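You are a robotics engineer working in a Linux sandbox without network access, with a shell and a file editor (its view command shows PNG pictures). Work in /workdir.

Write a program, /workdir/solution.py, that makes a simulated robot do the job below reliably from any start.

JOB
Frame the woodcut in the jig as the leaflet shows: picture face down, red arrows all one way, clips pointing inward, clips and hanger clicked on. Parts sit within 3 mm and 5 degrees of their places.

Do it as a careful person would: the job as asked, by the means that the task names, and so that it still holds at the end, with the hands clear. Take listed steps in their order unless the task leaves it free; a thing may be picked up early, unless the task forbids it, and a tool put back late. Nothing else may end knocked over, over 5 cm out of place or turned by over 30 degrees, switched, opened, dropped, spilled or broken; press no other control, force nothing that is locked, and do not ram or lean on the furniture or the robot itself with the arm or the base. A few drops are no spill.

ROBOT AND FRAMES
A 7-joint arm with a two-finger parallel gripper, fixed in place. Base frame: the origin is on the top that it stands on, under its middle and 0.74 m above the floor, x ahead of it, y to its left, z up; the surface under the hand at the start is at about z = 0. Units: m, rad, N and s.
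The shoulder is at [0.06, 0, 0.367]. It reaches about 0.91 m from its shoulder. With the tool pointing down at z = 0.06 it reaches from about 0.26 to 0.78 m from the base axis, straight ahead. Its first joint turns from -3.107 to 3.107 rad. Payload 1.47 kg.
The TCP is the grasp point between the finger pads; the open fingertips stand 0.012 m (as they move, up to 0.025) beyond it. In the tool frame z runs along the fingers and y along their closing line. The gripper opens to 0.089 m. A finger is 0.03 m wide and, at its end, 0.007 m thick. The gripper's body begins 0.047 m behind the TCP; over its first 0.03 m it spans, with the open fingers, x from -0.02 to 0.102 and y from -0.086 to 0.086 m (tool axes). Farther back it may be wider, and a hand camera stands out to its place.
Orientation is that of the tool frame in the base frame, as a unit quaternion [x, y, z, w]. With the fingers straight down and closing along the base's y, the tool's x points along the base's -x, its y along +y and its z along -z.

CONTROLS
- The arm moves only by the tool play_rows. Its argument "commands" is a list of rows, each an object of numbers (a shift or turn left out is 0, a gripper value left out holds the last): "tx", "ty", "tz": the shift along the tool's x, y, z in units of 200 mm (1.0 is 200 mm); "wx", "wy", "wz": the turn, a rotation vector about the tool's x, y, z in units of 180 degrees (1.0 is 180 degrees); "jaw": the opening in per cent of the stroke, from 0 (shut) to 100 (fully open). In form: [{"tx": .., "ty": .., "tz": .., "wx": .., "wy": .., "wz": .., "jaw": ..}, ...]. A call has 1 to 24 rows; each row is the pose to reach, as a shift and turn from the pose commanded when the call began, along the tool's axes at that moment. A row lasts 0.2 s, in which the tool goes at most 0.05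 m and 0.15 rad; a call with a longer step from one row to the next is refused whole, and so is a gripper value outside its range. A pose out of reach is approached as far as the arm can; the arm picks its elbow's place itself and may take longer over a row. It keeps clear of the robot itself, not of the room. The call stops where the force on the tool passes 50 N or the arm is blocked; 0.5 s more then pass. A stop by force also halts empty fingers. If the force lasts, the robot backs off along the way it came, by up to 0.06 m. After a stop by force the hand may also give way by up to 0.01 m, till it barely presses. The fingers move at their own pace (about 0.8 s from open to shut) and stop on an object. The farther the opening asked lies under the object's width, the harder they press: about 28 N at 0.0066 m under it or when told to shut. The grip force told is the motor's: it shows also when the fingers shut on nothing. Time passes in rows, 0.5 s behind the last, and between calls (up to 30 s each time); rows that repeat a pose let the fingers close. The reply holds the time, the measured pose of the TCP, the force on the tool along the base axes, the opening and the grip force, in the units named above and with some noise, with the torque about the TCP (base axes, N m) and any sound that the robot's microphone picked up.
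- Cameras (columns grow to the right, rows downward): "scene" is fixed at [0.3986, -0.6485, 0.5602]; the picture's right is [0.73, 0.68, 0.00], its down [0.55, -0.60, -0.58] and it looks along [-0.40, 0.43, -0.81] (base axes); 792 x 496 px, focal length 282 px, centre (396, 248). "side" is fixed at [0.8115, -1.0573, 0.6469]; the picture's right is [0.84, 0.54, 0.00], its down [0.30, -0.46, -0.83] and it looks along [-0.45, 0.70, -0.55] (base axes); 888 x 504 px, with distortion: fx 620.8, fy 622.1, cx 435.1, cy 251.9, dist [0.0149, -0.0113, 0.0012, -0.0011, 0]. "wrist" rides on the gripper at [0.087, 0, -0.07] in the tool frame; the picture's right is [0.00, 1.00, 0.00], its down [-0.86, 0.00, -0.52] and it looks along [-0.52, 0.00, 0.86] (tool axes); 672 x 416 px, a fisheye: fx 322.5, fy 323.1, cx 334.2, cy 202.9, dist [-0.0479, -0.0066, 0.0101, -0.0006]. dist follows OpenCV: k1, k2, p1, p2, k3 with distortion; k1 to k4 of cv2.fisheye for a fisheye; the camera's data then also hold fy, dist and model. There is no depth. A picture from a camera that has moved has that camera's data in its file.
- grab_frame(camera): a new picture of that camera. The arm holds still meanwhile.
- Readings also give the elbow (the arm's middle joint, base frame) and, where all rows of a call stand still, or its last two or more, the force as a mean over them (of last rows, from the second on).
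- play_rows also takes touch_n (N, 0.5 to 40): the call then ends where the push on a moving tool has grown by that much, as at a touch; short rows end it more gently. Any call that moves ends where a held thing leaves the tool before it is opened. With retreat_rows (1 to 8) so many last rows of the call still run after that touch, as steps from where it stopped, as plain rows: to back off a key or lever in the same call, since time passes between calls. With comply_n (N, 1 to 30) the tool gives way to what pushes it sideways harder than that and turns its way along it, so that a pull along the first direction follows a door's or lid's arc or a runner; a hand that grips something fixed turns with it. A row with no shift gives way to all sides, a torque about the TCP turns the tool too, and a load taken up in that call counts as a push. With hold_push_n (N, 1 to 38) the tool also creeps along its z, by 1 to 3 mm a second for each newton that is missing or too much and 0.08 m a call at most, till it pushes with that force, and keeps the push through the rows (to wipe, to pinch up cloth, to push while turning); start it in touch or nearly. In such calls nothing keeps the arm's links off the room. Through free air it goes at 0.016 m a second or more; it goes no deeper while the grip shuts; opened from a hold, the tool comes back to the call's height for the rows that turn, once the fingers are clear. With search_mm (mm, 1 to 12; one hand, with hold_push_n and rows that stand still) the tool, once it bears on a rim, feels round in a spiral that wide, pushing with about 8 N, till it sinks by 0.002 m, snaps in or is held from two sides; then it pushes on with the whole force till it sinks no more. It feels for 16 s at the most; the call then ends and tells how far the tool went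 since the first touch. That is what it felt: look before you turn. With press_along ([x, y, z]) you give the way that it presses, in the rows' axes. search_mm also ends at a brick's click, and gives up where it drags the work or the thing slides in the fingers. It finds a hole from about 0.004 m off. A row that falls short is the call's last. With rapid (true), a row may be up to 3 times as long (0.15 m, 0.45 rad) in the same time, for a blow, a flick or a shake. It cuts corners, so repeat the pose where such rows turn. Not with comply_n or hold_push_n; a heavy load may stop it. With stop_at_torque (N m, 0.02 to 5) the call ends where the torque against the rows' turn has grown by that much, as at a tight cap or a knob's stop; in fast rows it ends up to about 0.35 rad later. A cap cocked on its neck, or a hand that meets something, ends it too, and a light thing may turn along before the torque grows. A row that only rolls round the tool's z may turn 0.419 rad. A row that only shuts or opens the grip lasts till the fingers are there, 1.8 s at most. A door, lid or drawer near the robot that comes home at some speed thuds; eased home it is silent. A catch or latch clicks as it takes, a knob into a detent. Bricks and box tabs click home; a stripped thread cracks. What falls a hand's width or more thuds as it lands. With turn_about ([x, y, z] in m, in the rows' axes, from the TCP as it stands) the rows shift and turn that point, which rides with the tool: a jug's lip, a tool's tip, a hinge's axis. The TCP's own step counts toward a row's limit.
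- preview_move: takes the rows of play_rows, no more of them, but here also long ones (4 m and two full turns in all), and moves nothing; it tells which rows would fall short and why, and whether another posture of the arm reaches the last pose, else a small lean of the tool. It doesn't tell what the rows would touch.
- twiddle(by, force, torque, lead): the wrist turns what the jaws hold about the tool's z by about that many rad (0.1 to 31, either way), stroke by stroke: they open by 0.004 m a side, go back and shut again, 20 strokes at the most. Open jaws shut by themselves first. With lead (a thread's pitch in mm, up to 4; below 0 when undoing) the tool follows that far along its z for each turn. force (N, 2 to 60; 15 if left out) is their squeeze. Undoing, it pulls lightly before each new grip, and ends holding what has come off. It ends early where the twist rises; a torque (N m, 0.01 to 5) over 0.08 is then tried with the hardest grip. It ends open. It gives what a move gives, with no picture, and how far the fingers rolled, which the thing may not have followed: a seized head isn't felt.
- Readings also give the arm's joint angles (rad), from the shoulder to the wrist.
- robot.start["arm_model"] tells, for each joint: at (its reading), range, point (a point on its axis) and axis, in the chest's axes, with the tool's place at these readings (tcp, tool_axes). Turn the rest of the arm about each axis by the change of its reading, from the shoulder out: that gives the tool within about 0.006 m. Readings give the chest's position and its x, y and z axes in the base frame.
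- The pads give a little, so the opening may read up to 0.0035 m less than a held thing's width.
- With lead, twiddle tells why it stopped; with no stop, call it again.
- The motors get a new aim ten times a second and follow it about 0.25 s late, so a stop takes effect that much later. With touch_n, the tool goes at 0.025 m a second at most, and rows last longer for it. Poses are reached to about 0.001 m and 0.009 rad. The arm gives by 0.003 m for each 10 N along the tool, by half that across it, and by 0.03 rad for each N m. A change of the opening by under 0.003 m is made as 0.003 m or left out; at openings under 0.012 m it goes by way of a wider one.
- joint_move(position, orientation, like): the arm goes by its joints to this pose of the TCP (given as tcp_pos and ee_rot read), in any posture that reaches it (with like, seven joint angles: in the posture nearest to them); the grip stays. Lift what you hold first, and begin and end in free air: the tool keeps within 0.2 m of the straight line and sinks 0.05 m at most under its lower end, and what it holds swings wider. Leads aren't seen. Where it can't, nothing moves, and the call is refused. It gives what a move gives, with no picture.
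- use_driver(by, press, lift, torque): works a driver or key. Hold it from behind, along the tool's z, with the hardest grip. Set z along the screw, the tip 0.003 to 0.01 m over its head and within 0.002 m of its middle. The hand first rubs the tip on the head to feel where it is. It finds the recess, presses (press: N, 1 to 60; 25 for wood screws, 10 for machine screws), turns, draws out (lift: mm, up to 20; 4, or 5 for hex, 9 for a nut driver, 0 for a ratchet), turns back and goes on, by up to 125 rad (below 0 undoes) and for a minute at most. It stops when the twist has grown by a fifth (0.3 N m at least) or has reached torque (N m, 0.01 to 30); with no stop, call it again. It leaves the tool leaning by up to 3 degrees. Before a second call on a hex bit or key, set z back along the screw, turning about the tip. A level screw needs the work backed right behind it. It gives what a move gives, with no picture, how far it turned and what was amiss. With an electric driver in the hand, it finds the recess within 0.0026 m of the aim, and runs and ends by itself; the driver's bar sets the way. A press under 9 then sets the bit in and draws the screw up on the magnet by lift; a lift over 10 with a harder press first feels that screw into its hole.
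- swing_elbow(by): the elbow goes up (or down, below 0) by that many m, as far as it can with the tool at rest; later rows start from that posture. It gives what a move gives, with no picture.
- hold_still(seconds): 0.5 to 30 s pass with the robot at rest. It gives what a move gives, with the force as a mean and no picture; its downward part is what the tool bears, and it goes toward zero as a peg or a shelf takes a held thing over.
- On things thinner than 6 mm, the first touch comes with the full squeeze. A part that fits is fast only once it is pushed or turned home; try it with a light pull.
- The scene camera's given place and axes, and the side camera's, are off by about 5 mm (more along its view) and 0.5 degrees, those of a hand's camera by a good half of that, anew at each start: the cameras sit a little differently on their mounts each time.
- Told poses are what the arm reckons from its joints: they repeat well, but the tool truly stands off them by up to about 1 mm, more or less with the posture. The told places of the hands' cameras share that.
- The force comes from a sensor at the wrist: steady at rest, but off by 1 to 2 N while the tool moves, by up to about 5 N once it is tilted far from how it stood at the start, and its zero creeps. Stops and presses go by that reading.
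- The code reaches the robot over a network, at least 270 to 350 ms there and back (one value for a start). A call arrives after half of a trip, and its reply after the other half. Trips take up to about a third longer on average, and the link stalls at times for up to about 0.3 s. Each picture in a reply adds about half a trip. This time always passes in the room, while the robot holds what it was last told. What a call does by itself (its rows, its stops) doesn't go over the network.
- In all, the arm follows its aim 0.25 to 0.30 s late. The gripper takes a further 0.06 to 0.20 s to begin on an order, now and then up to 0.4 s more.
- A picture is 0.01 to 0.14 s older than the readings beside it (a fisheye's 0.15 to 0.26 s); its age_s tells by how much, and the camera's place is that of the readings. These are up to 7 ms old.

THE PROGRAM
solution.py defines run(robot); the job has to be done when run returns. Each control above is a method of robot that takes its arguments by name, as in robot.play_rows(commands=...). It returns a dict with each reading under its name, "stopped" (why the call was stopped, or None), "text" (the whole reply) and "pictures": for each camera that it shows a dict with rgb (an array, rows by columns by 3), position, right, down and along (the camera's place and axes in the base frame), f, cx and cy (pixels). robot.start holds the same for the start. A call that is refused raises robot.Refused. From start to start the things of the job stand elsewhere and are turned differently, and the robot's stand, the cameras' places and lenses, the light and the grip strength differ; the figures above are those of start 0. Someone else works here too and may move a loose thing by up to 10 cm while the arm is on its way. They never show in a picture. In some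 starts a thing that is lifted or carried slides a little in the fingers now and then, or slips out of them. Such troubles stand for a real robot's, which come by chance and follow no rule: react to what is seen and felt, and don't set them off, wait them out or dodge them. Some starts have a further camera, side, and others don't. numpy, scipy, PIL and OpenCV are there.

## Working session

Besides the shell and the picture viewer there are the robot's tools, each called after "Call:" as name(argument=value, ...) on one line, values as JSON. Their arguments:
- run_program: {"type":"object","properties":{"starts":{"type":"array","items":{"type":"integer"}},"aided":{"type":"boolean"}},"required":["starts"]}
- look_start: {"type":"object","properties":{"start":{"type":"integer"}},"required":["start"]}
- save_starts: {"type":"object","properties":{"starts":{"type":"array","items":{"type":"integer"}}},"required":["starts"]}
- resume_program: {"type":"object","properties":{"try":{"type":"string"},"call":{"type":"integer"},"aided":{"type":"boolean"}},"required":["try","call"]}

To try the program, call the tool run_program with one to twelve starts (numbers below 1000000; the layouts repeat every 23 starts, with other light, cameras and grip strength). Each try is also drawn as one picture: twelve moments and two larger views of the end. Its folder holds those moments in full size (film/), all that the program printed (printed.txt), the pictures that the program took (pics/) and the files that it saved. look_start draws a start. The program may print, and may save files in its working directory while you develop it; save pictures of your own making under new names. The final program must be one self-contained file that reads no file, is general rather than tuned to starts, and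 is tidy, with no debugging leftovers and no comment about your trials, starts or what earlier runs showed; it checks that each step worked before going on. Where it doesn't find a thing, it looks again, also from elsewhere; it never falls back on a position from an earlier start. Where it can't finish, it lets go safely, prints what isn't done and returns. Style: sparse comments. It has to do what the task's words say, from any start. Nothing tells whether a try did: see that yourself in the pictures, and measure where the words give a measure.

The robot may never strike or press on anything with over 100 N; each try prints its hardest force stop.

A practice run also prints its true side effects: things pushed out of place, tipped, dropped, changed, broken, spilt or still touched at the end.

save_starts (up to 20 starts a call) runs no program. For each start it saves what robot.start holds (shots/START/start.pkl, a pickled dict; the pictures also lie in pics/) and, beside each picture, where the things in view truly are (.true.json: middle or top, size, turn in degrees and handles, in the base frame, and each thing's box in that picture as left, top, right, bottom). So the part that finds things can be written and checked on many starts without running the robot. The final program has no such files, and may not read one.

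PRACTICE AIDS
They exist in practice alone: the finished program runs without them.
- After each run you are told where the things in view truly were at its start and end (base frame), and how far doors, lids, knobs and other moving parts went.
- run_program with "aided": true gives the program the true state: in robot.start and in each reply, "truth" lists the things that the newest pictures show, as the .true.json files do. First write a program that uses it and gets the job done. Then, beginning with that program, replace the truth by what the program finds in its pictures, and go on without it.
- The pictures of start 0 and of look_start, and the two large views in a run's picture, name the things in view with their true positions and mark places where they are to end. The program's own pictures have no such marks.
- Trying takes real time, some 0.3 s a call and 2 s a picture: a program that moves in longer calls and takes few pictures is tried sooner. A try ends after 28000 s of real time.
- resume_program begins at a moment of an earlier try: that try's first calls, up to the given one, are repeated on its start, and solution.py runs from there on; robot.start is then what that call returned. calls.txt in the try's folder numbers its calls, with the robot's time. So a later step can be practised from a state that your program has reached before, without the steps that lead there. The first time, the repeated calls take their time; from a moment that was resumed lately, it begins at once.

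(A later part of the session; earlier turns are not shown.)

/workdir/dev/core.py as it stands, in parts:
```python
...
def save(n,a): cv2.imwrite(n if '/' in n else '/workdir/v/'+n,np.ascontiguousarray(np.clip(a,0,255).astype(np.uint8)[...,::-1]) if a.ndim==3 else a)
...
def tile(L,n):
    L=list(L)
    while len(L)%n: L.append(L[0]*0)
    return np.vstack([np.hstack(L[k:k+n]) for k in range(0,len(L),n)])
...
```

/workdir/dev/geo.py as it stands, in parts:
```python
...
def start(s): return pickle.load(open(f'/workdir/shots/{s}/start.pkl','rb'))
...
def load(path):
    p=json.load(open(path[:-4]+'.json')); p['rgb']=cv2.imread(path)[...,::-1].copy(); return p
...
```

```bash
cd /workdir; cat dev/core.py dev/xp.py dev/geo.py dev/pics.py dev/sides.py; cat solution.py
```

```text
import glob,os
for _f in sorted(glob.glob('/workdir/src/[a-z]_*.py')): exec(compile(open(_f).read(),_f,'exec'))
import pickle
np.set_printoptions(precision=2,suppress=True,linewidth=170)
def save(n,a): cv2.imwrite(n if '/' in n else '/workdir/v/'+n,np.ascontiguousarray(np.clip(a,0,255).astype(np.uint8)[...,::-1]) if a.ndim==3 else a)
def overlay(view, shape, T, size=(600,400), pad=14,others=()):
    _,uv,_=model_edges(view,shape,inv(view.T)@T,[(s,inv(view.T)@U) for s,U in others])
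    h, w = view.rgb.shape[:2]
    lo = np.clip(uv.min(0) - pad, 0, [w - 20, h - 20]).astype(int); hi = np.clip(uv.max(0) + pad, 20, [w, h]).astype(int)
    scale = min(size[0] / (hi[0] - lo[0]), size[1] / (hi[1] - lo[1]))
    a = cv2.resize(view.rgb[lo[1]:hi[1], lo[0]:hi[0]], None, fx=scale, fy=scale, interpolation=cv2.INTER_CUBIC).clip(0, 255).astype(np.uint8)
    for p in (uv - lo + 0.5) * scale - 0.5: cv2.circle(a, tuple(np.round(p * 16).astype(int).tolist()), 16, (0, 255, 0), -1, cv2.LINE_AA, 4)
    o = np.zeros((size[1], size[0], 3), np.uint8); a = a[:size[1], :size[0]]; o[:a.shape[0], :a.shape[1]] = a
    return o
def tile(L,n):
    L=list(L)
    while len(L)%n: L.append(L[0]*0)
    return np.vstack([np.hstack(L[k:k+n]) for k in range(0,len(L),n)])
def six(T):
    v=unscrew(T); return np.r_[v[:3]/MM,v[3:]/DEG]
def tcp_of(s):
    T=pose(*s['tcp_pos']); T[:3,:3]=Rotation.from_quat(s['ee_rot']).as_matrix(); return T
import sys; sys.path.insert(0,'/workdir/dev')
from core import *
NAMES={'long frame rail':'long rail','short frame rail':'short rail','dovetail key':'key','acrylic pane':'pane','window mount':'mount','woodcut card':'card','backing board':'backing','frame clip':'clip'}
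def true_things(L):
    out=[]
    for t in L:
        k=NAMES.get(t['name'])
        if not k: continue
        T=pose(*t['centre'][:2],t['foot_top_z'][0],t['yaw']*DEG)
        if 'rail' in k: T=T@shift(0,-3)
        if k=='clip': T=T@shift(yaw=90)@shift(-6.3)
        out.append((k,T))
    return out
class Counter:
    def __init__(s,r,n=0): s.r=r; s.n=n; s.start=r.start; s.Refused=r.Refused
    def __getattr__(s,name):
        def f(**k):
            s.n+=1; return getattr(s.r,name)(**k)
        return f
class X:
    def __init__(s,robot,resume=None):
        if resume:
            s.__dict__.update(pickle.load(open(f'/workdir/dev/ck_{resume}.pkl','rb'))); s.robot=s.arm.robot=Counter(robot,s.n)
        else:
            s.robot=Counter(robot); s.arm=Arm(s.robot); s.M=inv(s.arm.tcp)@told_pose(robot.start['pictures']['wrist'])
            s.things=true_things(robot.start['truth']); s.placed=[]; s.B=np.eye(4); s.C=np.eye(4)
        s.shots=[]
    def ck(s,name):
        s.n=s.robot.n; s.arm.robot=None; pickle.dump({k:v for k,v in s.__dict__.items() if k not in('robot','shots')},open(f'/workdir/dev/ck_{name}.pkl','wb')); s.arm.robot=s.robot; print('CK',name,s.n)
    def say(s,tag):
        a=s.arm; r=a.state; e=six(inv(a.aim)@a.tcp)
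        print(tag,'t',r['t'],'inJ',six(inv(s.J)@a.tcp)[:3] if hasattr(s,'J') else '','err',e,'F',r['contact_force'],'o',round(a.opening,1),r['grip_force'],(r['stopped'] or '')[11:150].replace('the force on the tool changed by as much as was asked; the commanded pose now lies on the row\'s line, as far along as the tool got','TOUCH'),{k:v for k,v in r.items() if not k.startswith('stopped') and k not in ('stopped','text','t','tcp_pos','ee_rot','contact_force','ft_torque','opening','grip_force','joint angles','elbow',"joints allow a turn about the tool's z of",'chest position','chest axes','truth','pictures','arm_model','mean force')} or '')
    def look(s):
        g=s.robot.grab_frame(camera='wrist'); p=g['pictures']['wrist']; v=View(p,s.B@told_pose(p)@s.C); v.tcp=v.T@inv(s.M); v.reading=s.arm.tcp; v.opening=s.arm.opening
        v.mask_hand(v.tcp,s.arm.opening); s.truth=g.get('truth')
        e=six(inv(s.arm.tcp)@v.tcp)
        if hasattr(s,'J') and (np.abs(e[:3]).max()>0.7 or np.abs(e[3:]).max()>0.2): print('   pic-vs-reading',e)
        return v
    def side(s): s.robot.grab_frame(camera='side')
    def fly(s,T,z=0.12):
        a=s.arm
        if a.aim[2,3]<z-0.002: a.move(lifted(a.aim,(z-a.aim[2,3])/MM))
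        U=lifted(T,max(0,z-T[2,3])/MM); Q=a.chain.postures(U)
        a.swing(U,min(Q,key=lambda q:abs(q[2])+abs(q[4])+0.05*abs(q[6]-a.state['joint angles'][6])))
        if T[2,3]<z: a.move(T)
    def settle(s,T,n=3,tol=0.3):
        a=s.arm; aim=T; E=[]
        for i in range(n):
            a.follow(between(a.aim,shift(3,3,5)@aim,0.01)+between(shift(3,3,5)@aim,aim,0.003))
            e=inv(T)@a.tcp; E.append(six(e)[[0,1,2,5]])
            if norm(e[:2,3])<tol*MM: break
            aim=aim@inv(e)
        print('  settle',*E)
    def calibrate(s,J):
        V=[]; a=s.arm
        for x,y,z,yaw,t in [(20,0,130,0,0),(0,20,130,90,0),(-20,0,130,180,0),(0,0,70,180,0)]:
            s.fly(J@shift(x,y,z,yaw)@hand(t),0.07); R=[a.tcp]
            for k in range(3): a.rest(); R.append(a.tcp)
            print('drift',*[six(inv(R[-1])@r)[:3] for r in R[:-1]])
            V.append(s.look())
        A=np.vstack([np.c_[v.reading[:3,:3],np.eye(3)[:,:2]] for v in V]); y=np.concatenate([v.T[:3,3]-v.reading[:3,3] for v in V])
        c=np.linalg.lstsq(A,y,rcond=None)[0]; print('b',c*1000,(y-A@c)*1000)
        s.B=pose(-c[3],-c[4]); s.M[:3,3]=c[:3]; s.M[:3,:3]=Rotation.from_matrix([v.reading[:3,:3].T@v.T[:3,:3] for v in V]).mean().as_matrix()
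        M0=s.M
        for v in V: v.tcp=s.B@v.T@inv(M0)
        def fit(M,J,free,reaches):
            x,m,d=fit_edges([(v,JIG,(lambda x,v=v:inv(v.tcp@screw(x[:6])@M)@J@screw(x[6:])),()) for v in V],np.array([.003]*3+[.006]*3+[.005,.005,.002,0.0,0.0,.02])*free,reaches)
            print('cal',x*1000,m); return screw(x[:6])@M,J@screw(x[6:])
        M,J=fit(M0,J,[1,1,1,1,1,0,1,1,0,0,0,1],(14,10,7,5,3,2))
        o=a.opening
        a.jaws(0); a.move(J@shift(0,0,8,180)@grip(0)); a.move(lifted(a.aim,-15),2,touch_n=3); J[2,3]=a.tcp[2,3]-fingertip(0)*MM; a.move(lifted(a.aim,60))
        M,J=fit(M,J,[1,1,1,1,1,0,1,1,0,0,0,1],(3,2))
        for v in V: v.valid[:]=1
        x,m,d=fit_edges([(v,FINGER,(lambda x,k=k:inv(M)@pose(x[0],x[1]+k*x[2],x[3],x[4])@shift(0,k*o/2,fingertip(o),90-90*k)),()) for v in V for k in (1,-1)],[.001]*4+[.01],(4,3,2,1.5))
        print('fingers',x*1000,m,d*1000)
        M=pose(yaw=-x[4])@M; J=J@pose(yaw=x[4])
        for v in V: v.T=v.tcp@M; v.mask_hand(v.tcp,o)
        s.M,s.J=fit(M,J,[1,1,1,1,1,0,1,1,0,0,0,1],(4,3,2,1.5)); s.C=inv(M0)@s.M; print(six(s.M),six(s.J))
    def locate(s,kind,T,spread=FLAT,others=()):
        s.arm.rest(); v=s.look(); U,m=fit_pose([v],SHAPES[kind],T,spread,others=others); s.shots.append(overlay(v,SHAPES[kind],U,(260,260),others=others))
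        print(' loc',kind,six(inv(T)@U),round(m,2)); return U
    def done(s):
        if s.shots: save('./fits.png',tile(s.shots[-18:],6))
    def tr(s,kind):
        for t in s.truth or []:
            for k,T in true_things([t]):
                if k==kind and apart(T,s.J)<0.15: print('  truth',k,six(inv(s.J)@T)[[0,1,5]],t['foot_top_z'],t['centre'][2],t['tilt'])
def grip(opening,tilt=0): return hand(tilt)@shift(-15*np.sign(tilt),0,-fingertip(opening))

INHAND=(2*MM,1*MM,2*MM,1*DEG,3*DEG,1*DEG)
def rail(s,kind,T,slot,turn):
    a=s.arm; G=shift(0,0,12,turn)@grip(22)
    a.jaws(48); s.fly(lifted(T@G,70),0.1); T=s.locate(kind,T)
    a.move(T@G,4,touch_n=5); a.jaws(0)
    a.move(lifted(a.aim,50))
    T=s.locate(kind,a.tcp@inv(G),INHAND); H=inv(a.tcp)@T
    P=lambda y,z:s.J@slot@shift(0,y,z)@inv(H)
    y=-3 if kind=='short rail' else 0
    s.fly(P(y,40),0.11); a.move(P(y,26)); a.move(P(y,11),4,touch_n=6); a.move(P(-.4,11)); 
    a.move(P(-.4,-3),2,touch_n=6); s.say('placed')
    a.jaws(30); a.move(lifted(a.aim,60)); s.placed.append((SHAPES[kind],s.locate(kind,s.J@slot,(2*MM,2*MM,1*MM,0,0,2*DEG),[(JIG,s.J)]+s.placed)))
def key(s,T,slot):
    a=s.arm; G=shift(0,0,11)@grip(10); kind='key'
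    a.jaws(30); s.fly(lifted(T@G,40),0.1); T=s.locate(kind,T)
    a.move(T@G,4,touch_n=5); a.jaws(0)
    a.move(lifted(a.aim,50))
    T=s.locate(kind,a.tcp@inv(G),INHAND); H=inv(a.tcp)@T
    P=lambda z:s.J@slot@shift(0,0,z)@inv(H)
    s.fly(P(40),0.11); a.move(P(25)); a.move(P(10),2,touch_n=3); s.say('touch')
    if (inv(s.J)@a.tcp@H)[2,3]>14*MM:
        a.follow([a.aim]*3,hold_push_n=10,search_mm=3); s.say('search')
    a.jaws(18); a.move(lifted(a.aim,25)); a.jaws(0)
    a.move(s.J@slot@shift(0,0,18)@grip(0),2,touch_n=35); s.say('push'); a.move(lifted(a.aim,50))
def lay(s,kind,H,t,yaw=0):
    a=s.arm
    Q=lambda z,t:s.J@shift(yaw=yaw)@shift(-74,0,z)@pitch(-t)@shift(74)@inv(H)
    s.fly(Q(38,t),0.11); a.move(Q(25,t)); s.say('hover')
    a.move(Q(0,t),2,touch_n=3); s.say('in'); print('  sheet',six(inv(s.J@shift(yaw=yaw))@a.tcp@H@shift(-74)))
    a.jaws(66); a.move(lifted(a.aim,60)); a.rest(); s.look(); s.tr(kind)
    a.jaws(0); a.move(s.J@shift(45,0,32,yaw)@grip(0)); a.move(lifted(a.aim,-25),2,touch_n=3); print('  top',six(inv(s.J)@a.tcp@shift(z=fingertip(a.opening)))[2]); a.move(lifted(a.aim,50))
import numpy as np, cv2, pickle, json
def axes(p): return np.array([p['right'],p['down'],p['along']],float)
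def project(p,X):
    X=np.asarray(X,float); c=(X-np.asarray(p['position']))@axes(p).T
    fy=p.get('fy',p['f'])
    if p.get('model')=='fisheye':
        r=np.hypot(c[...,0],c[...,1])+1e-12; th=np.arctan2(r,c[...,2]); k=p['dist']
        d=th*(1+k[0]*th**2+k[1]*th**4+k[2]*th**6+k[3]*th**8)/r
        x,y=c[...,0]*d,c[...,1]*d
    else:
        x,y=c[...,0]/c[...,2],c[...,1]/c[...,2]
        if 'dist' in p:
            k1,k2,p1,p2,k3=p['dist']; r2=x*x+y*y; g=1+k1*r2+k2*r2*r2+k3*r2**3
            x,y=x*g+2*p1*x*y+p2*(r2+2*x*x),y*g+p1*(r2+2*y*y)+2*p2*x*y
    return np.stack([x*p['f']+p['cx'],y*fy+p['cy']],-1)
def ray(p,uv):
    uv=np.asarray(uv,float); x=(uv[...,0]-p['cx'])/p['f']; y=(uv[...,1]-p['cy'])/p.get('fy',p['f'])
    if p.get('model')=='fisheye':
        d=np.hypot(x,y)+1e-12; th=d.copy(); k=p['dist']
        for _ in range(20): th=d/(1+k[0]*th**2+k[1]*th**4+k[2]*th**6+k[3]*th**8)
        c=np.stack([x/d*np.sin(th),y/d*np.sin(th),np.cos(th)],-1)
    else:
        if 'dist' in p:
            k1,k2,p1,p2,k3=p['dist']; x0,y0=x,y
            for _ in range(10):
                r2=x*x+y*y; g=1+k1*r2+k2*r2*r2+k3*r2**3
                x,y=(x0-2*p1*x*y-p2*(r2+2*x*x))/g,(y0-p1*(r2+2*y*y)-2*p2*x*y)/g
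        c=np.stack([x,y,np.ones_like(x)],-1); c/=np.linalg.norm(c,axis=-1,keepdims=True)
    return c@axes(p)
def onplane(p,uv,z=0):
    d=ray(p,uv); o=np.asarray(p['position']); return o+d*((z-o[2])/d[...,2])[...,None]
def tri(obs):
    A=np.zeros((3,3)); b=np.zeros(3)
    for p,uv in obs:
        d=ray(p,uv); M=np.eye(3)-np.outer(d,d); A+=M; b+=M@np.asarray(p['position'])
    return np.linalg.solve(A,b)
def ortho(p,cx,cy,w,h,z=0,res=0.001,yaw=0):
    u=(np.arange(int(w/res))+.5)*res-w/2; v=h/2-(np.arange(int(h/res))+.5)*res
    U,V=np.meshgrid(u,v); c,s=np.cos(yaw),np.sin(yaw)
    X=np.stack([cx+c*U-s*V,cy+s*U+c*V,np.full_like(U,z)],-1)
    m=project(p,X).astype(np.float32)
    m[((X-np.asarray(p['position']))@np.asarray(p['along']))<0]=-10
    return cv2.remap(p['rgb'],m[...,0],m[...,1],cv2.INTER_CUBIC)
def start(s): return pickle.load(open(f'/workdir/shots/{s}/start.pkl','rb'))
def truth(s):
    T={}
    for c in ['scene','side','wrist']:
        for t in json.load(open(f'/workdir/shots/{s}/pics/000_{c}.true.json'))['things']: T[(t['name'],tuple(t['centre']))]=t
    return list(T.values())
def load(path):
    p=json.load(open(path[:-4]+'.json')); p['rgb']=cv2.imread(path)[...,::-1].copy(); return p
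def save(n,a): cv2.imwrite(n,np.ascontiguousarray(a[...,::-1]) if a.ndim==3 else a)
from core import *
import glob,sys
G=sorted(glob.glob(f'../runs/{sys.argv[1]}/pics/*[et].png')); print(len(G))
H=[cv2.imread(G[int(k)])[...,::-1] for k in sys.argv[2:]]
H=[cv2.resize(h,(560,347),interpolation=cv2.INTER_AREA) for h in H]
for h,k in zip(H,sys.argv[2:]): cv2.putText(h,G[int(k)].split('/')[-1][:3],(2,14),0,.5,(255,255,0))
save('a.png',tile(H,3))
from core import *
import glob,sys
G=sorted(glob.glob(f'../runs/{sys.argv[1]}/pics/*side.png')); print(len(G))
H=[cv2.resize(cv2.imread(g)[60:460,230:680,::-1],None,fx=1,fy=1) for g in G[-8:]]
save('a.png',tile(H,4)*1.3)
import sys; sys.path.insert(0,'/workdir/dev')
from xp import *
def run(robot):
    s=X(robot,'mount'); a=s.arm; D=dict(s.things)
    try:
        kind='card'; T=D[kind]; t1,t2=58,45
        a.jaws(72); s.fly(lifted(T@shift(20)@grip(58),90),0.1); T=s.locate(kind,T,(3*MM,3*MM,.3*MM,0,0,5*DEG))
        G=shift(62,0,-6)@grip(58,-t1); print(a.chain.postures(T@G))
        s.fly(lifted(T@G,100),0.12); a.move(lifted(T@G,20)); a.move(T@G,3,touch_n=4); s.say('down'); a.jaws(0); s.say('shut'); s.look(); s.side()
        c=apply(inv(G),[.062,0,.001]); print('pivot',c*1000); L=136
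        a.move(lifted(a.aim,150)); s.say('up')
        S=pose(.50,-.27,0,60*DEG)
        def P(phi,drag,tilt,dz=0): return S@shift(-L*np.cos(phi*DEG)-drag,0,L*np.sin(phi*DEG)+dz)@hand(tilt)@pose(*-c)
        phi0=180-t1-t2
        print(a.chain.postures(P(phi0,0,t2,50)),a.chain.postures(P(2,40,0)))
        s.fly(P(phi0,0,t2,60),0.15); s.say('swung'); s.side(); s.look()
        a.move(P(phi0,0,t2,5)); 
        U=np.linspace(0,1,41)[1:]
        path=[P(phi0+(3-phi0)*u,40*u**.6,t2*(1-u),5*max(0,1-u*8)) for u in U]
        for k in range(4):
            a.follow(path[10*k:10*k+10],touch_n=15); s.say(f'pivot{k}'); s.side()
        s.look(); a.move(lifted(a.aim,-12),2,touch_n=3); s.say('table'); a.jaws(70); a.move(lifted(a.aim,60)); s.side()
        T=S@shift(-40-74,0,0,180)
        s.fly(lifted(T@shift(20)@grip(58),90),0.1); T=s.locate(kind,T,(5*MM,5*MM,.1*MM,0,0,5*DEG)); s.ck('flipped')
        G=shift(61,0,0)@grip(58)
        a.jaws(66); a.move(lifted(T@G,8)); a.move(lifted(T@G,-5),2,touch_n=3); s.say('table'); a.jaws(0); s.say('shut')
        print(a.move(lifted(a.aim,30))); T=s.locate(kind,a.tcp@inv(G),INHAND); H=inv(a.tcp)@T
        if a.opening<50: return
        lay(s,kind,H,3.5,180); s.ck('card')
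        kind='backing'; T=D[kind]; G=shift(-63,0,-2,180)@grip(58)
        a.jaws(72); s.fly(lifted(T@shift(-20,0,0,180)@grip(58),90),0.1); T=s.locate(kind,T,(3*MM,3*MM,1*MM,0,0,5*DEG))
        a.move(lifted(T@G,20)); a.move(T@G,3,touch_n=4); s.say('down'); a.jaws(0); a.move(lifted(a.aim,50)); T=s.locate(kind,a.tcp@inv(G),INHAND)
        lay(s,kind,inv(a.tcp)@T@shift(yaw=180),3,180); s.ck('backing')
    finally: s.done()
```

```bash
cd /workdir; cat runs/009_start0/printed.txt | cut -c1-260; ls runs/009_start0 runs/009_start0/pics; cat shots/0/pics/000_scene.true.json | head -c 2500
```

```text
 loc card [-0.17 -0.32 -0.24  0.    0.    0.43] 0.95
[array([-1.1 ,  1.14, -0.13,  2.09,  0.37, -1.04,  0.17]), array([-1.41,  0.8 ,  0.09,  2.08, -2.76,  0.78,  2.95]), array([ 0.1 ,  1.93, -1.11,  1.99,  2.91,  0.51, -0.98])]
down t 467.4 inJ [-188.51  131.25   21.62] err [ 0.57 -0.25 -0.01  0.13  0.24  0.01] F [-0.6, -0.5, -0.3] o 72.4 0.1  
shut t 469.4 inJ [-188.31  131.35   21.62] err [ 0.47 -0.14 -0.17  0.16  0.06 -0.07] F [-0.6, -0.8, -0.1] o 58.0 28.0  
pivot [-9.06  0.   18.24]
up t 473.1 inJ [-188.11  131.35  170.72] err [-0.4  -0.14  0.13  0.09  0.13 -0.1 ] F [-0.5, -0.6, -0.5] o 58.0 27.9  
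[array([-0.93,  0.58,  0.  ,  1.76,  0.74,  1.28,  0.76]), array([-0.95,  0.58,  0.03,  1.76,  0.73,  1.27,  0.77]), array([-0.91,  0.58, -0.02,  1.76,  0.75,  1.28,  0.76])] [array([-0.9 ,  0.8 ,  0.01,  1.85, -0.02,  0.49,  1.21]), array([-0.87,  0.8 , -0.02
swung t 477.3 inJ [  67.86 -175.11  190.32] err [-0.61  0.04  0.2   0.15  0.01 -0.07] F [-0.1, 0.0, -0.2] o 58.0 27.8  
pivot0 t 482.7 inJ [  40.15 -161.62  131.42] err [-1.92 -2.12 -4.77 -0.34  0.72 -0.2 ] F [-0.9, -0.2, 1.4] o 58.0 27.6 row 7: TOUCH 
pivot1 t 485.1 inJ [  32.35 -158.23  133.82] err [-3.65 -3.07 -9.57 -0.63  0.54 -0.34] F [-0.7, -0.1, 2.3] o 58.0 28.1 row 1: TOUCH 
Traceback (most recent call last):
  File "solution.py", line 21, in run
    a.follow(path[10*k:10*k+10],touch_n=15); s.say(f'pivot{k}'); s.side()
    ~~~~~~~~^^^^^^^^^^^^^^^^^^^^^^^^^^^^^^^
  File "/workdir/src/d_arm.py", line 87, in follow
    self.state = self.robot.play_rows(commands=rows, **options)
                 ~~~~~~~~~~~~~~~~~~~~^^^^^^^^^^^^^^^^^^^^^^^^^^
  File "/workdir/dev/xp.py", line 18, in f
    s.n+=1; return getattr(s.r,name)(**k)
                   ~~~~~~~~~~~~~~~~~^^^^^
Refused: row 1 steps farther than a row can; nothing moved
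runs/009_start0:
calls.txt
film
film.png
fits.png
pics
printed.txt
solution.py

runs/009_start0/pics:
316_wrist.json
316_wrist.png
321_wrist.json
321_wrist.png
322_side.json
322_side.png
325_side.json
325_side.png
326_wrist.json
326_wrist.png
330_side.json
330_side.png
332_side.json
332_side.png
{"time_s": 0.0, "things": [{"name": "long frame rail", "centre": [0.459, -0.29, 0.015], "size": [0.194, 0.028, 0.029], "yaw": 107.0, "tilt": 0, "foot_top_z": [0.0, 0.029], "box": [522, 277, 554, 364]}, {"name": "long frame rail", "centre": [0.468, -0.629, 0.015], "size": [0.194, 0.028, 0.029], "yaw": -115.0, "tilt": 0, "foot_top_z": [0.0, 0.029], "box": [376, 437, 489, 496]}, {"name": "short frame rail", "centre": [0.561, -0.071, 0.015], "size": [0.104, 0.028, 0.029], "yaw": -64.0, "tilt": 0, "foot_top_z": [0.0, 0.029], "box": [613, 253, 636, 297]}, {"name": "short frame rail", "centre": [0.395, 0.033, 0.015], "size": [0.104, 0.028, 0.029], "yaw": 93.0, "tilt": 0, "foot_top_z": [0.0, 0.029], "box": [562, 201, 587, 229]}, {"name": "dovetail key", "centre": [0.297, -0.044, 0.009], "size": [0.017, 0.01, 0.017], "yaw": -119.0, "tilt": 0, "foot_top_z": [0.0, 0.017], "box": [519, 206, 529, 214]}, {"name": "dovetail key", "centre": [0.179, -0.282, 0.009], "size": [0.017, 0.01, 0.017], "yaw": 110.0, "tilt": 0, "foot_top_z": [0.0, 0.017], "box": [429, 233, 435, 243]}, {"name": "dovetail key", "centre": [0.61, -0.269, 0.009], "size": [0.017, 0.01, 0.017], "yaw": 162.0, "tilt": 0, "foot_top_z": [0.0, 0.017], "box": [610, 354, 626, 367]}, {"name": "dovetail key", "centre": [0.369, -0.121, 0.009], "size": [0.017, 0.01, 0.017], "yaw": 93.0, "tilt": 0, "foot_top_z": [0.0, 0.017], "box": [531, 237, 540, 247]}, {"name": "acrylic pane", "centre": [0.345, -0.649, 0.014], "size": [0.148, 0.058, 0.003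], "yaw": 87.0, "tilt": 0, "foot_top_z": [0.012, 0.015], "box": [323, 376, 415, 479]}, {"name": "window mount", "centre": [0.255, -0.645, 0.013], "size": [0.148, 0.058, 0.002], "yaw": 87.0, "tilt": 0, "foot_top_z": [0.012, 0.015], "box": [291, 339, 379, 428]}, {"name": "woodcut card", "centre": [0.165, -0.641, 0.013], "size": [0.148, 0.058, 0.002], "yaw": 87.0, "tilt": 0, "foot_top_z": [0.012, 0.015], "box": [264, 307, 348, 385]}, {"name": "backing board", "centre": [0.231, -0.147, 0.017], "size": [0.148, 0.058, 0.01], "yaw": 98.0, "tilt": 0, "foot_top_z": [0.012, 0.022], "box": [458, 196, 503, 242]}, {"name": "frame clip", "centre": [0.392, -0.057, 0.006], "size": [0.013, 0.026, 0.011], "yaw": -169.0, "tilt": 0, "foot_top_z": [0.0, 0.011], "box": [552, 228, 560, 238]}, {"name": "frame clip", "centre": [0.565, -0.196, 0.006], "size": [0.013, 0.026, 0.011], "yaw": -88.0, "tilt": 0, "foot_top_z": [0.0, 0.011], "box": [598, 312, 612, 324]}, {"name": "frame clip", "centre": [0.201, -0
```

View /workdir/start0/pics/000_side.png

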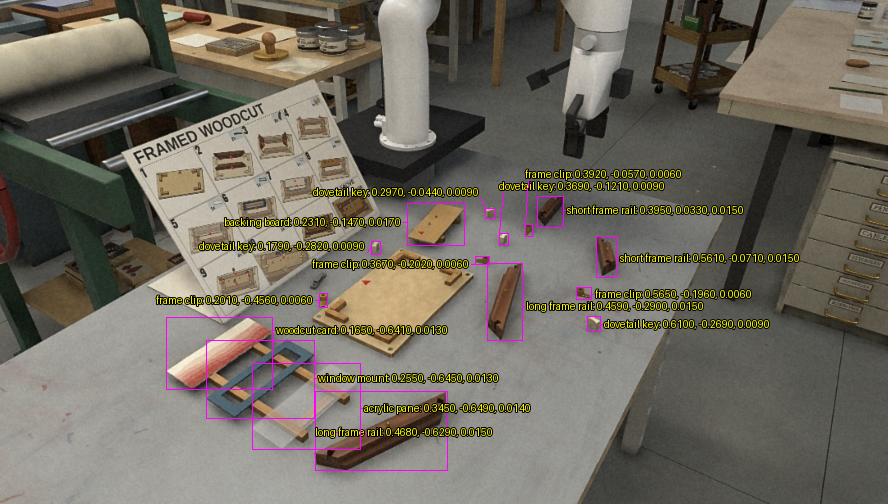

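```bash
cd /workdir/dev; python3 -c "
from core import *
import glob
G=sorted(glob.glob('../runs/009_start0/pics/*.png'))
H=[cv2.resize(cv2.imread(g)[...,::-1],(600,360),interpolation=cv2.INTER_AREA) for g in G[1:]]
save('a.png',tile(H,3)*1.15)
"; ls /workdir/v | head -50; cat ../runs/009_start0/calls.txt | tail -25 | cut -c1-200
```

```text
a.png
b.png
c.png
side0.png
side1.png
side2.png
side3.png
side4.png
side5.png
263 445.3 s hold_still
264 445.7 s grab_frame
265 447.8 s play_rows
266 449.5 s play_rows
267 452.6 s play_rows
268 454.1 s play_rows
269 456.0 s play_rows
270 458.0 s joint_move
271 459.4 s hold_still
272 459.9 s grab_frame
273 463.3 s joint_move
274 465.2 s play_rows
275 467.4 s play_rows
276 469.4 s play_rows
277 469.8 s grab_frame
278 470.4 s grab_frame
279 473.1 s play_rows
280 477.3 s joint_move
281 477.7 s grab_frame
282 478.2 s grab_frame
283 479.9 s play_rows
284 482.7 s play_rows
285 483.1 s grab_frame
286 485.1 s play_rows
287 485.6 s grab_frame
```

View /workdir/v/a.png

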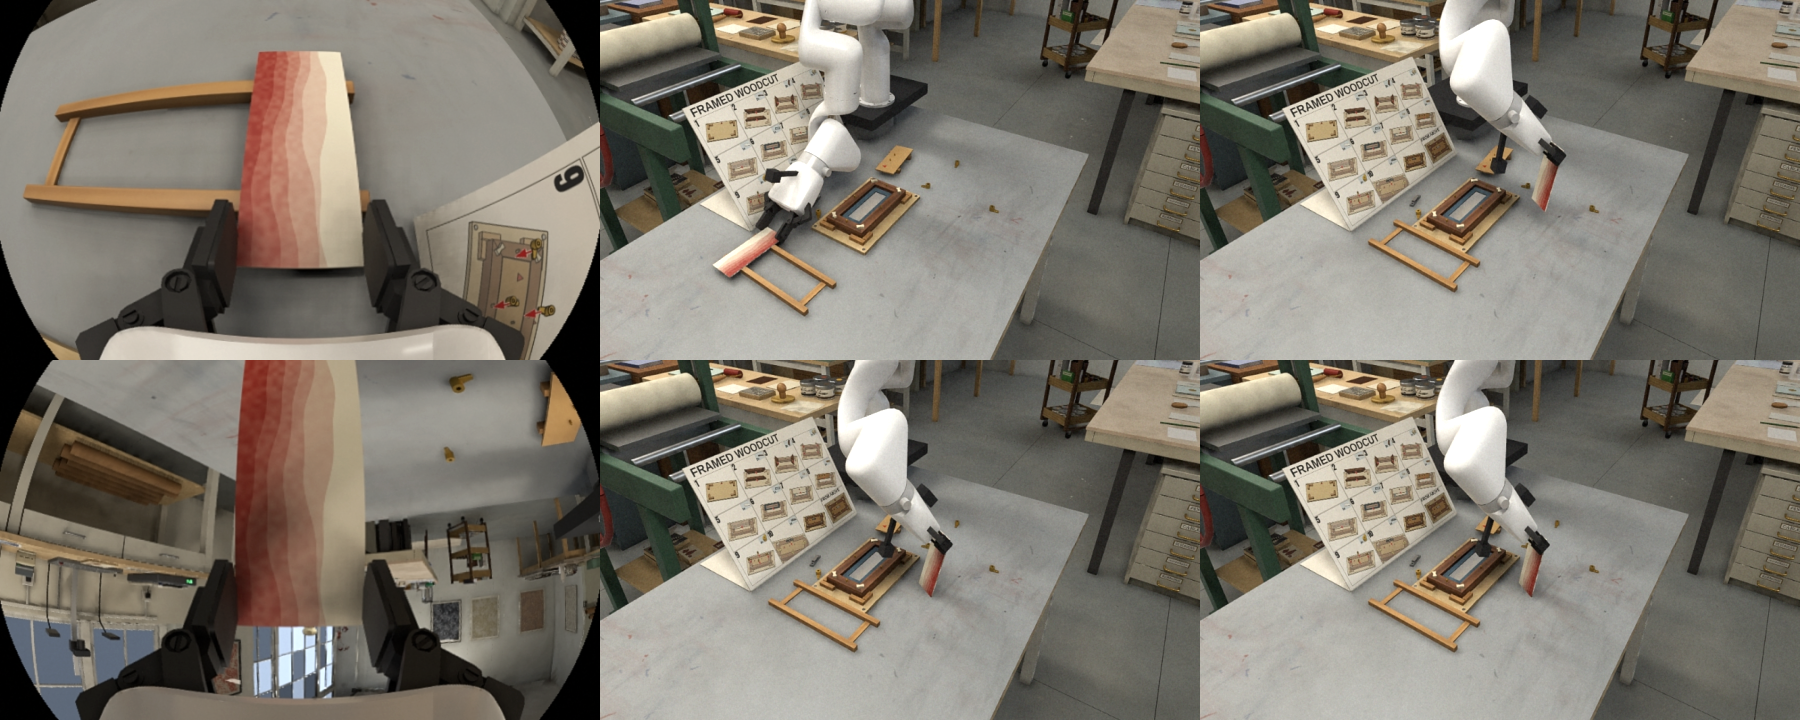

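```bash
cd /workdir/dev; python3 -c "
from core import *
import geo
s=geo.start(0); m=s['arm_model']
for k,v in m.items(): print(k,np.array(v) if not isinstance(v,str) else v)
print({k:v for k,v in s.items() if k not in('pictures','arm_model','text')})
J=pickle.load(open('jigs.pkl','rb')); print(type(J))
"; cat ../runs/008_start0/printed.txt | cut -c1-200 | tail -40
```

```text
at [ 0.31  0.09 -0.6   2.18  0.07  0.89  2.81]
range [[-3.05  3.05]
 [-2.02  2.06]
 [-3.05  3.05]
 [-0.05  3.16]
 [-3.05  3.05]
 [-1.66  3.11]
 [-3.05  3.05]]
point [[ 0.06  0.    0.  ]
 [ 0.06  0.    0.  ]
 [ 0.08  0.01  0.29]
 [ 0.13 -0.01  0.29]
 [ 0.43 -0.1   0.13]
 [ 0.43 -0.1   0.13]
 [ 0.51 -0.13  0.03]]
axis [[ 0.    0.    1.  ]
 [-0.31  0.95  0.  ]
 [ 0.08  0.03  1.  ]
 [ 0.29  0.96 -0.05]
 [ 0.73 -0.25 -0.63]
 [ 0.33  0.95  0.  ]
 [ 0.    0.   -1.  ]]
slides [False False False False False False False]
tcp [ 0.51 -0.13 -0.12]
tool_axes [[-1.  0. -0.]
 [ 0.  1.  0.]
 [ 0.  0. -1.]]
{'stopped': None, 't': 0.0, 'tcp_pos': [0.5059, -0.1291, 0.2517], 'ee_rot': [0.0, 1.0, 0.0, 0.001], 'contact_force': [0.0, 0.0, 0.0], 'ft_torque': [0.0, 0.0, 0.0], 'opening': 0.0887, 'grip_force': 0.1, 'joint angles': [0.312, 0.089, -0.604, 2.183, 0.066, 0.885, 2.81], 'elbow': [0.135, -0.0069, 0.655], 'chest position': [-0.0, -0.0001, 0.367], 'chest axes': [[1.0, 0.0, 0.0], [0.0, 1.0, 0.0], [0.0, 0.0, 1.0]]}
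<class 'dict'>
 loc key [-0.49 -0.   -0.31 -0.03 -0.48  0.01] 0.63
touch t 299.7 inJ [82.74 38.3  58.82] err [-0.13  0.72 -0.01 -0.18  0.13  0.04] F [0.1, -0.1, 0.4] o 9.5 27.7 row 4: TOUCH 
search t 304.6 inJ [84.34 39.9  47.22] err [-0.01  0.12 -0.33 -0.   -0.    0.  ] F [0.5, -0.6, 1.1] o 9.5 28.1 row 3: it sank and bears again, or is held from two sides; the commanded pose is now the 
push t 312.6 inJ [82.64 38.5  51.22] err [-0.61  0.68 -8.6  -0.26  0.02  0.15] F [-4.6, 5.9, 22.4] o 0.0 21.9  
 loc key [ 0.08  0.25  0.    0.    0.   -0.12] 0.62
 loc key [ 0.24 -0.   -0.2   0.06 -1.24 -0.08] 0.63
touch t 340.8 inJ [-84.16  38.01  47.62] err [-0.27 -0.08  0.02  0.02 -0.15 -0.29] F [0.0, 0.2, 0.4] o 9.5 27.3 row 8: TOUCH 
push t 348.8 inJ [-84.86  37.91  51.42] err [-1.38 -0.47 -8.8  -0.02  0.26  0.15] F [-2.8, 7.5, 19.6] o 0.0 22.3  
CK keys 202
 loc pane [ 0.3  -0.3  -0.96  0.    0.    0.42] 0.92
down t 362.0 inJ [-205.31  -48.16   20.92] err [ 0.01 -0.05  0.09 -0.16  0.    0.17] F [-0.1, -0.3, -0.1] o 72.0 0.1  
shut t 364.0 inJ [-205.31  -48.16   21.42] err [ 0.01 -0.05 -0.41 -0.16  0.    0.17] F [0.1, -0.2, 0.3] o 58.0 27.6  
 loc pane [-0.13 -0.14  0.54  0.07  0.34 -0.07] 0.79
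hover t 373.6 inJ [58.86 -0.21 59.52] err [ 0.33 -0.23  0.02 -0.17 -0.04 -0.21] F [0.1, -0.4, -0.2] o 58.0 28.0  
 loc pane [-0.69  0.1   0.19 -0.27 -0.29 -0.15] 0.97
in t 378.2 inJ [59.46 -0.21 45.62] err [-0.28 -0.23  0.   -0.17  0.13 -0.21] F [0.0, -0.1, 0.7] o 58.0 27.3 row 9: TOUCH 
  sheet [-73.8   -0.67  10.33   0.15  -6.87   0.22]
  truth pane [-0.54  0.15  0.03] [0.018, 0.021] 0.02 0
feel t 390.1 inJ [ 0.25 21.85 38.72] err [-0.25 -0.15  0.02  0.    0.16 -0.03] F [-0.1, -0.6, 0.5] o 0.0 17.3 row 11: TOUCH 
  top 14.10009849315618
CK pane 227
 loc mount [ 0.   -0.24 -0.3   0.    0.    0.41] 0.85
down t 403.0 inJ [-201.86   41.64   22.22] err [ 0.21 -0.32 -0.55 -0.09 -0.24 -0.08] F [0.0, -0.5, 0.3] o 71.6 0.0  
shut t 405.1 inJ [-202.36   41.44   22.22] err [ 0.7  -0.55 -0.55  0.08  0.08 -0.08] F [-0.3, -0.1, 1.4] o 58.0 27.7  
 loc mount [-0.32 -0.41  0.68  0.28 -0.1  -0.04] 0.8
tips on table t 415.6 inJ [  90.55 -151.4    13.02] err [ 0.24 -0.15 -0.05  0.09 -0.07 -0.22] F [-0.3, -0.2, 0.4] o 58.0 27.6 row 7: TOUCH 
 loc mount [-0.03 -0.12  0.01  0.    0.    0.2 ] 0.79
table t 425.9 inJ [  88.55 -152.     11.62] err [ 0.3  -0.23 -0.02  0.16  0.02 -0.02] F [0.1, -0.5, 0.2] o 64.1 0.0 row 7: TOUCH 
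shut t 427.7 inJ [  88.55 -152.     13.22] err [ 0.3  -0.23 -1.62  0.07  0.09 -0.02] F [0.8, -1.6, 2.3] o 58.0 28.1  
None
up t 429.0 inJ [  88.15 -151.7    41.62] err [ 0.59  0.18 -0.02  0.07  0.09 -0.02] F [0.0, -0.3, -0.3] o 58.0 28.2  
 loc mount [ 0.42  0.07  0.1  -0.01  0.04 -0.2 ] 0.95
hover t 436.6 inJ [57.76 -0.01 57.02] err [ 0.21 -0.12  0.29  0.14  0.19 -0.08] F [0.0, -0.3, 0.0] o 58.0 28.0  
 loc mount [-0.28  0.54  0.58  0.06 -0.01  0.11] 0.86
in t 441.2 inJ [57.36 -0.31 45.12] err [ 0.58 -0.42 -0.05  0.14  0.19 -0.08] F [-0.3, -0.4, 0.6] o 58.0 26.8 row 8: TOUCH 
  sheet [-74.69  -0.65  12.23  -0.15  -4.81   0.07]
  truth mount [-0.54  0.15  0.03] [0.021, 0.024] 0.023 0
feel t 452.6 inJ [-0.45 22.15 39.22] err [ 0.45  0.15 -0.   -0.08 -0.08 -0.19] F [0.0, -0.4, 0.3] o 0.0 22.0 row 11: TOUCH 
  top 14.600049246528828
CK mount 268
```

```bash
cd /workdir/dev; python3 -c "
from core import *
import geo
H=[cv2.resize(geo.start(k)['pictures']['wrist']['rgb'],(448,277),interpolation=cv2.INTER_AREA) for k in range(0,24,1)]
for k,h in enumerate(H): cv2.putText(h,str(k),(2,14),0,.5,(255,255,0))
save('a.png',tile(H,4))
"
```

```text
(no output)
```

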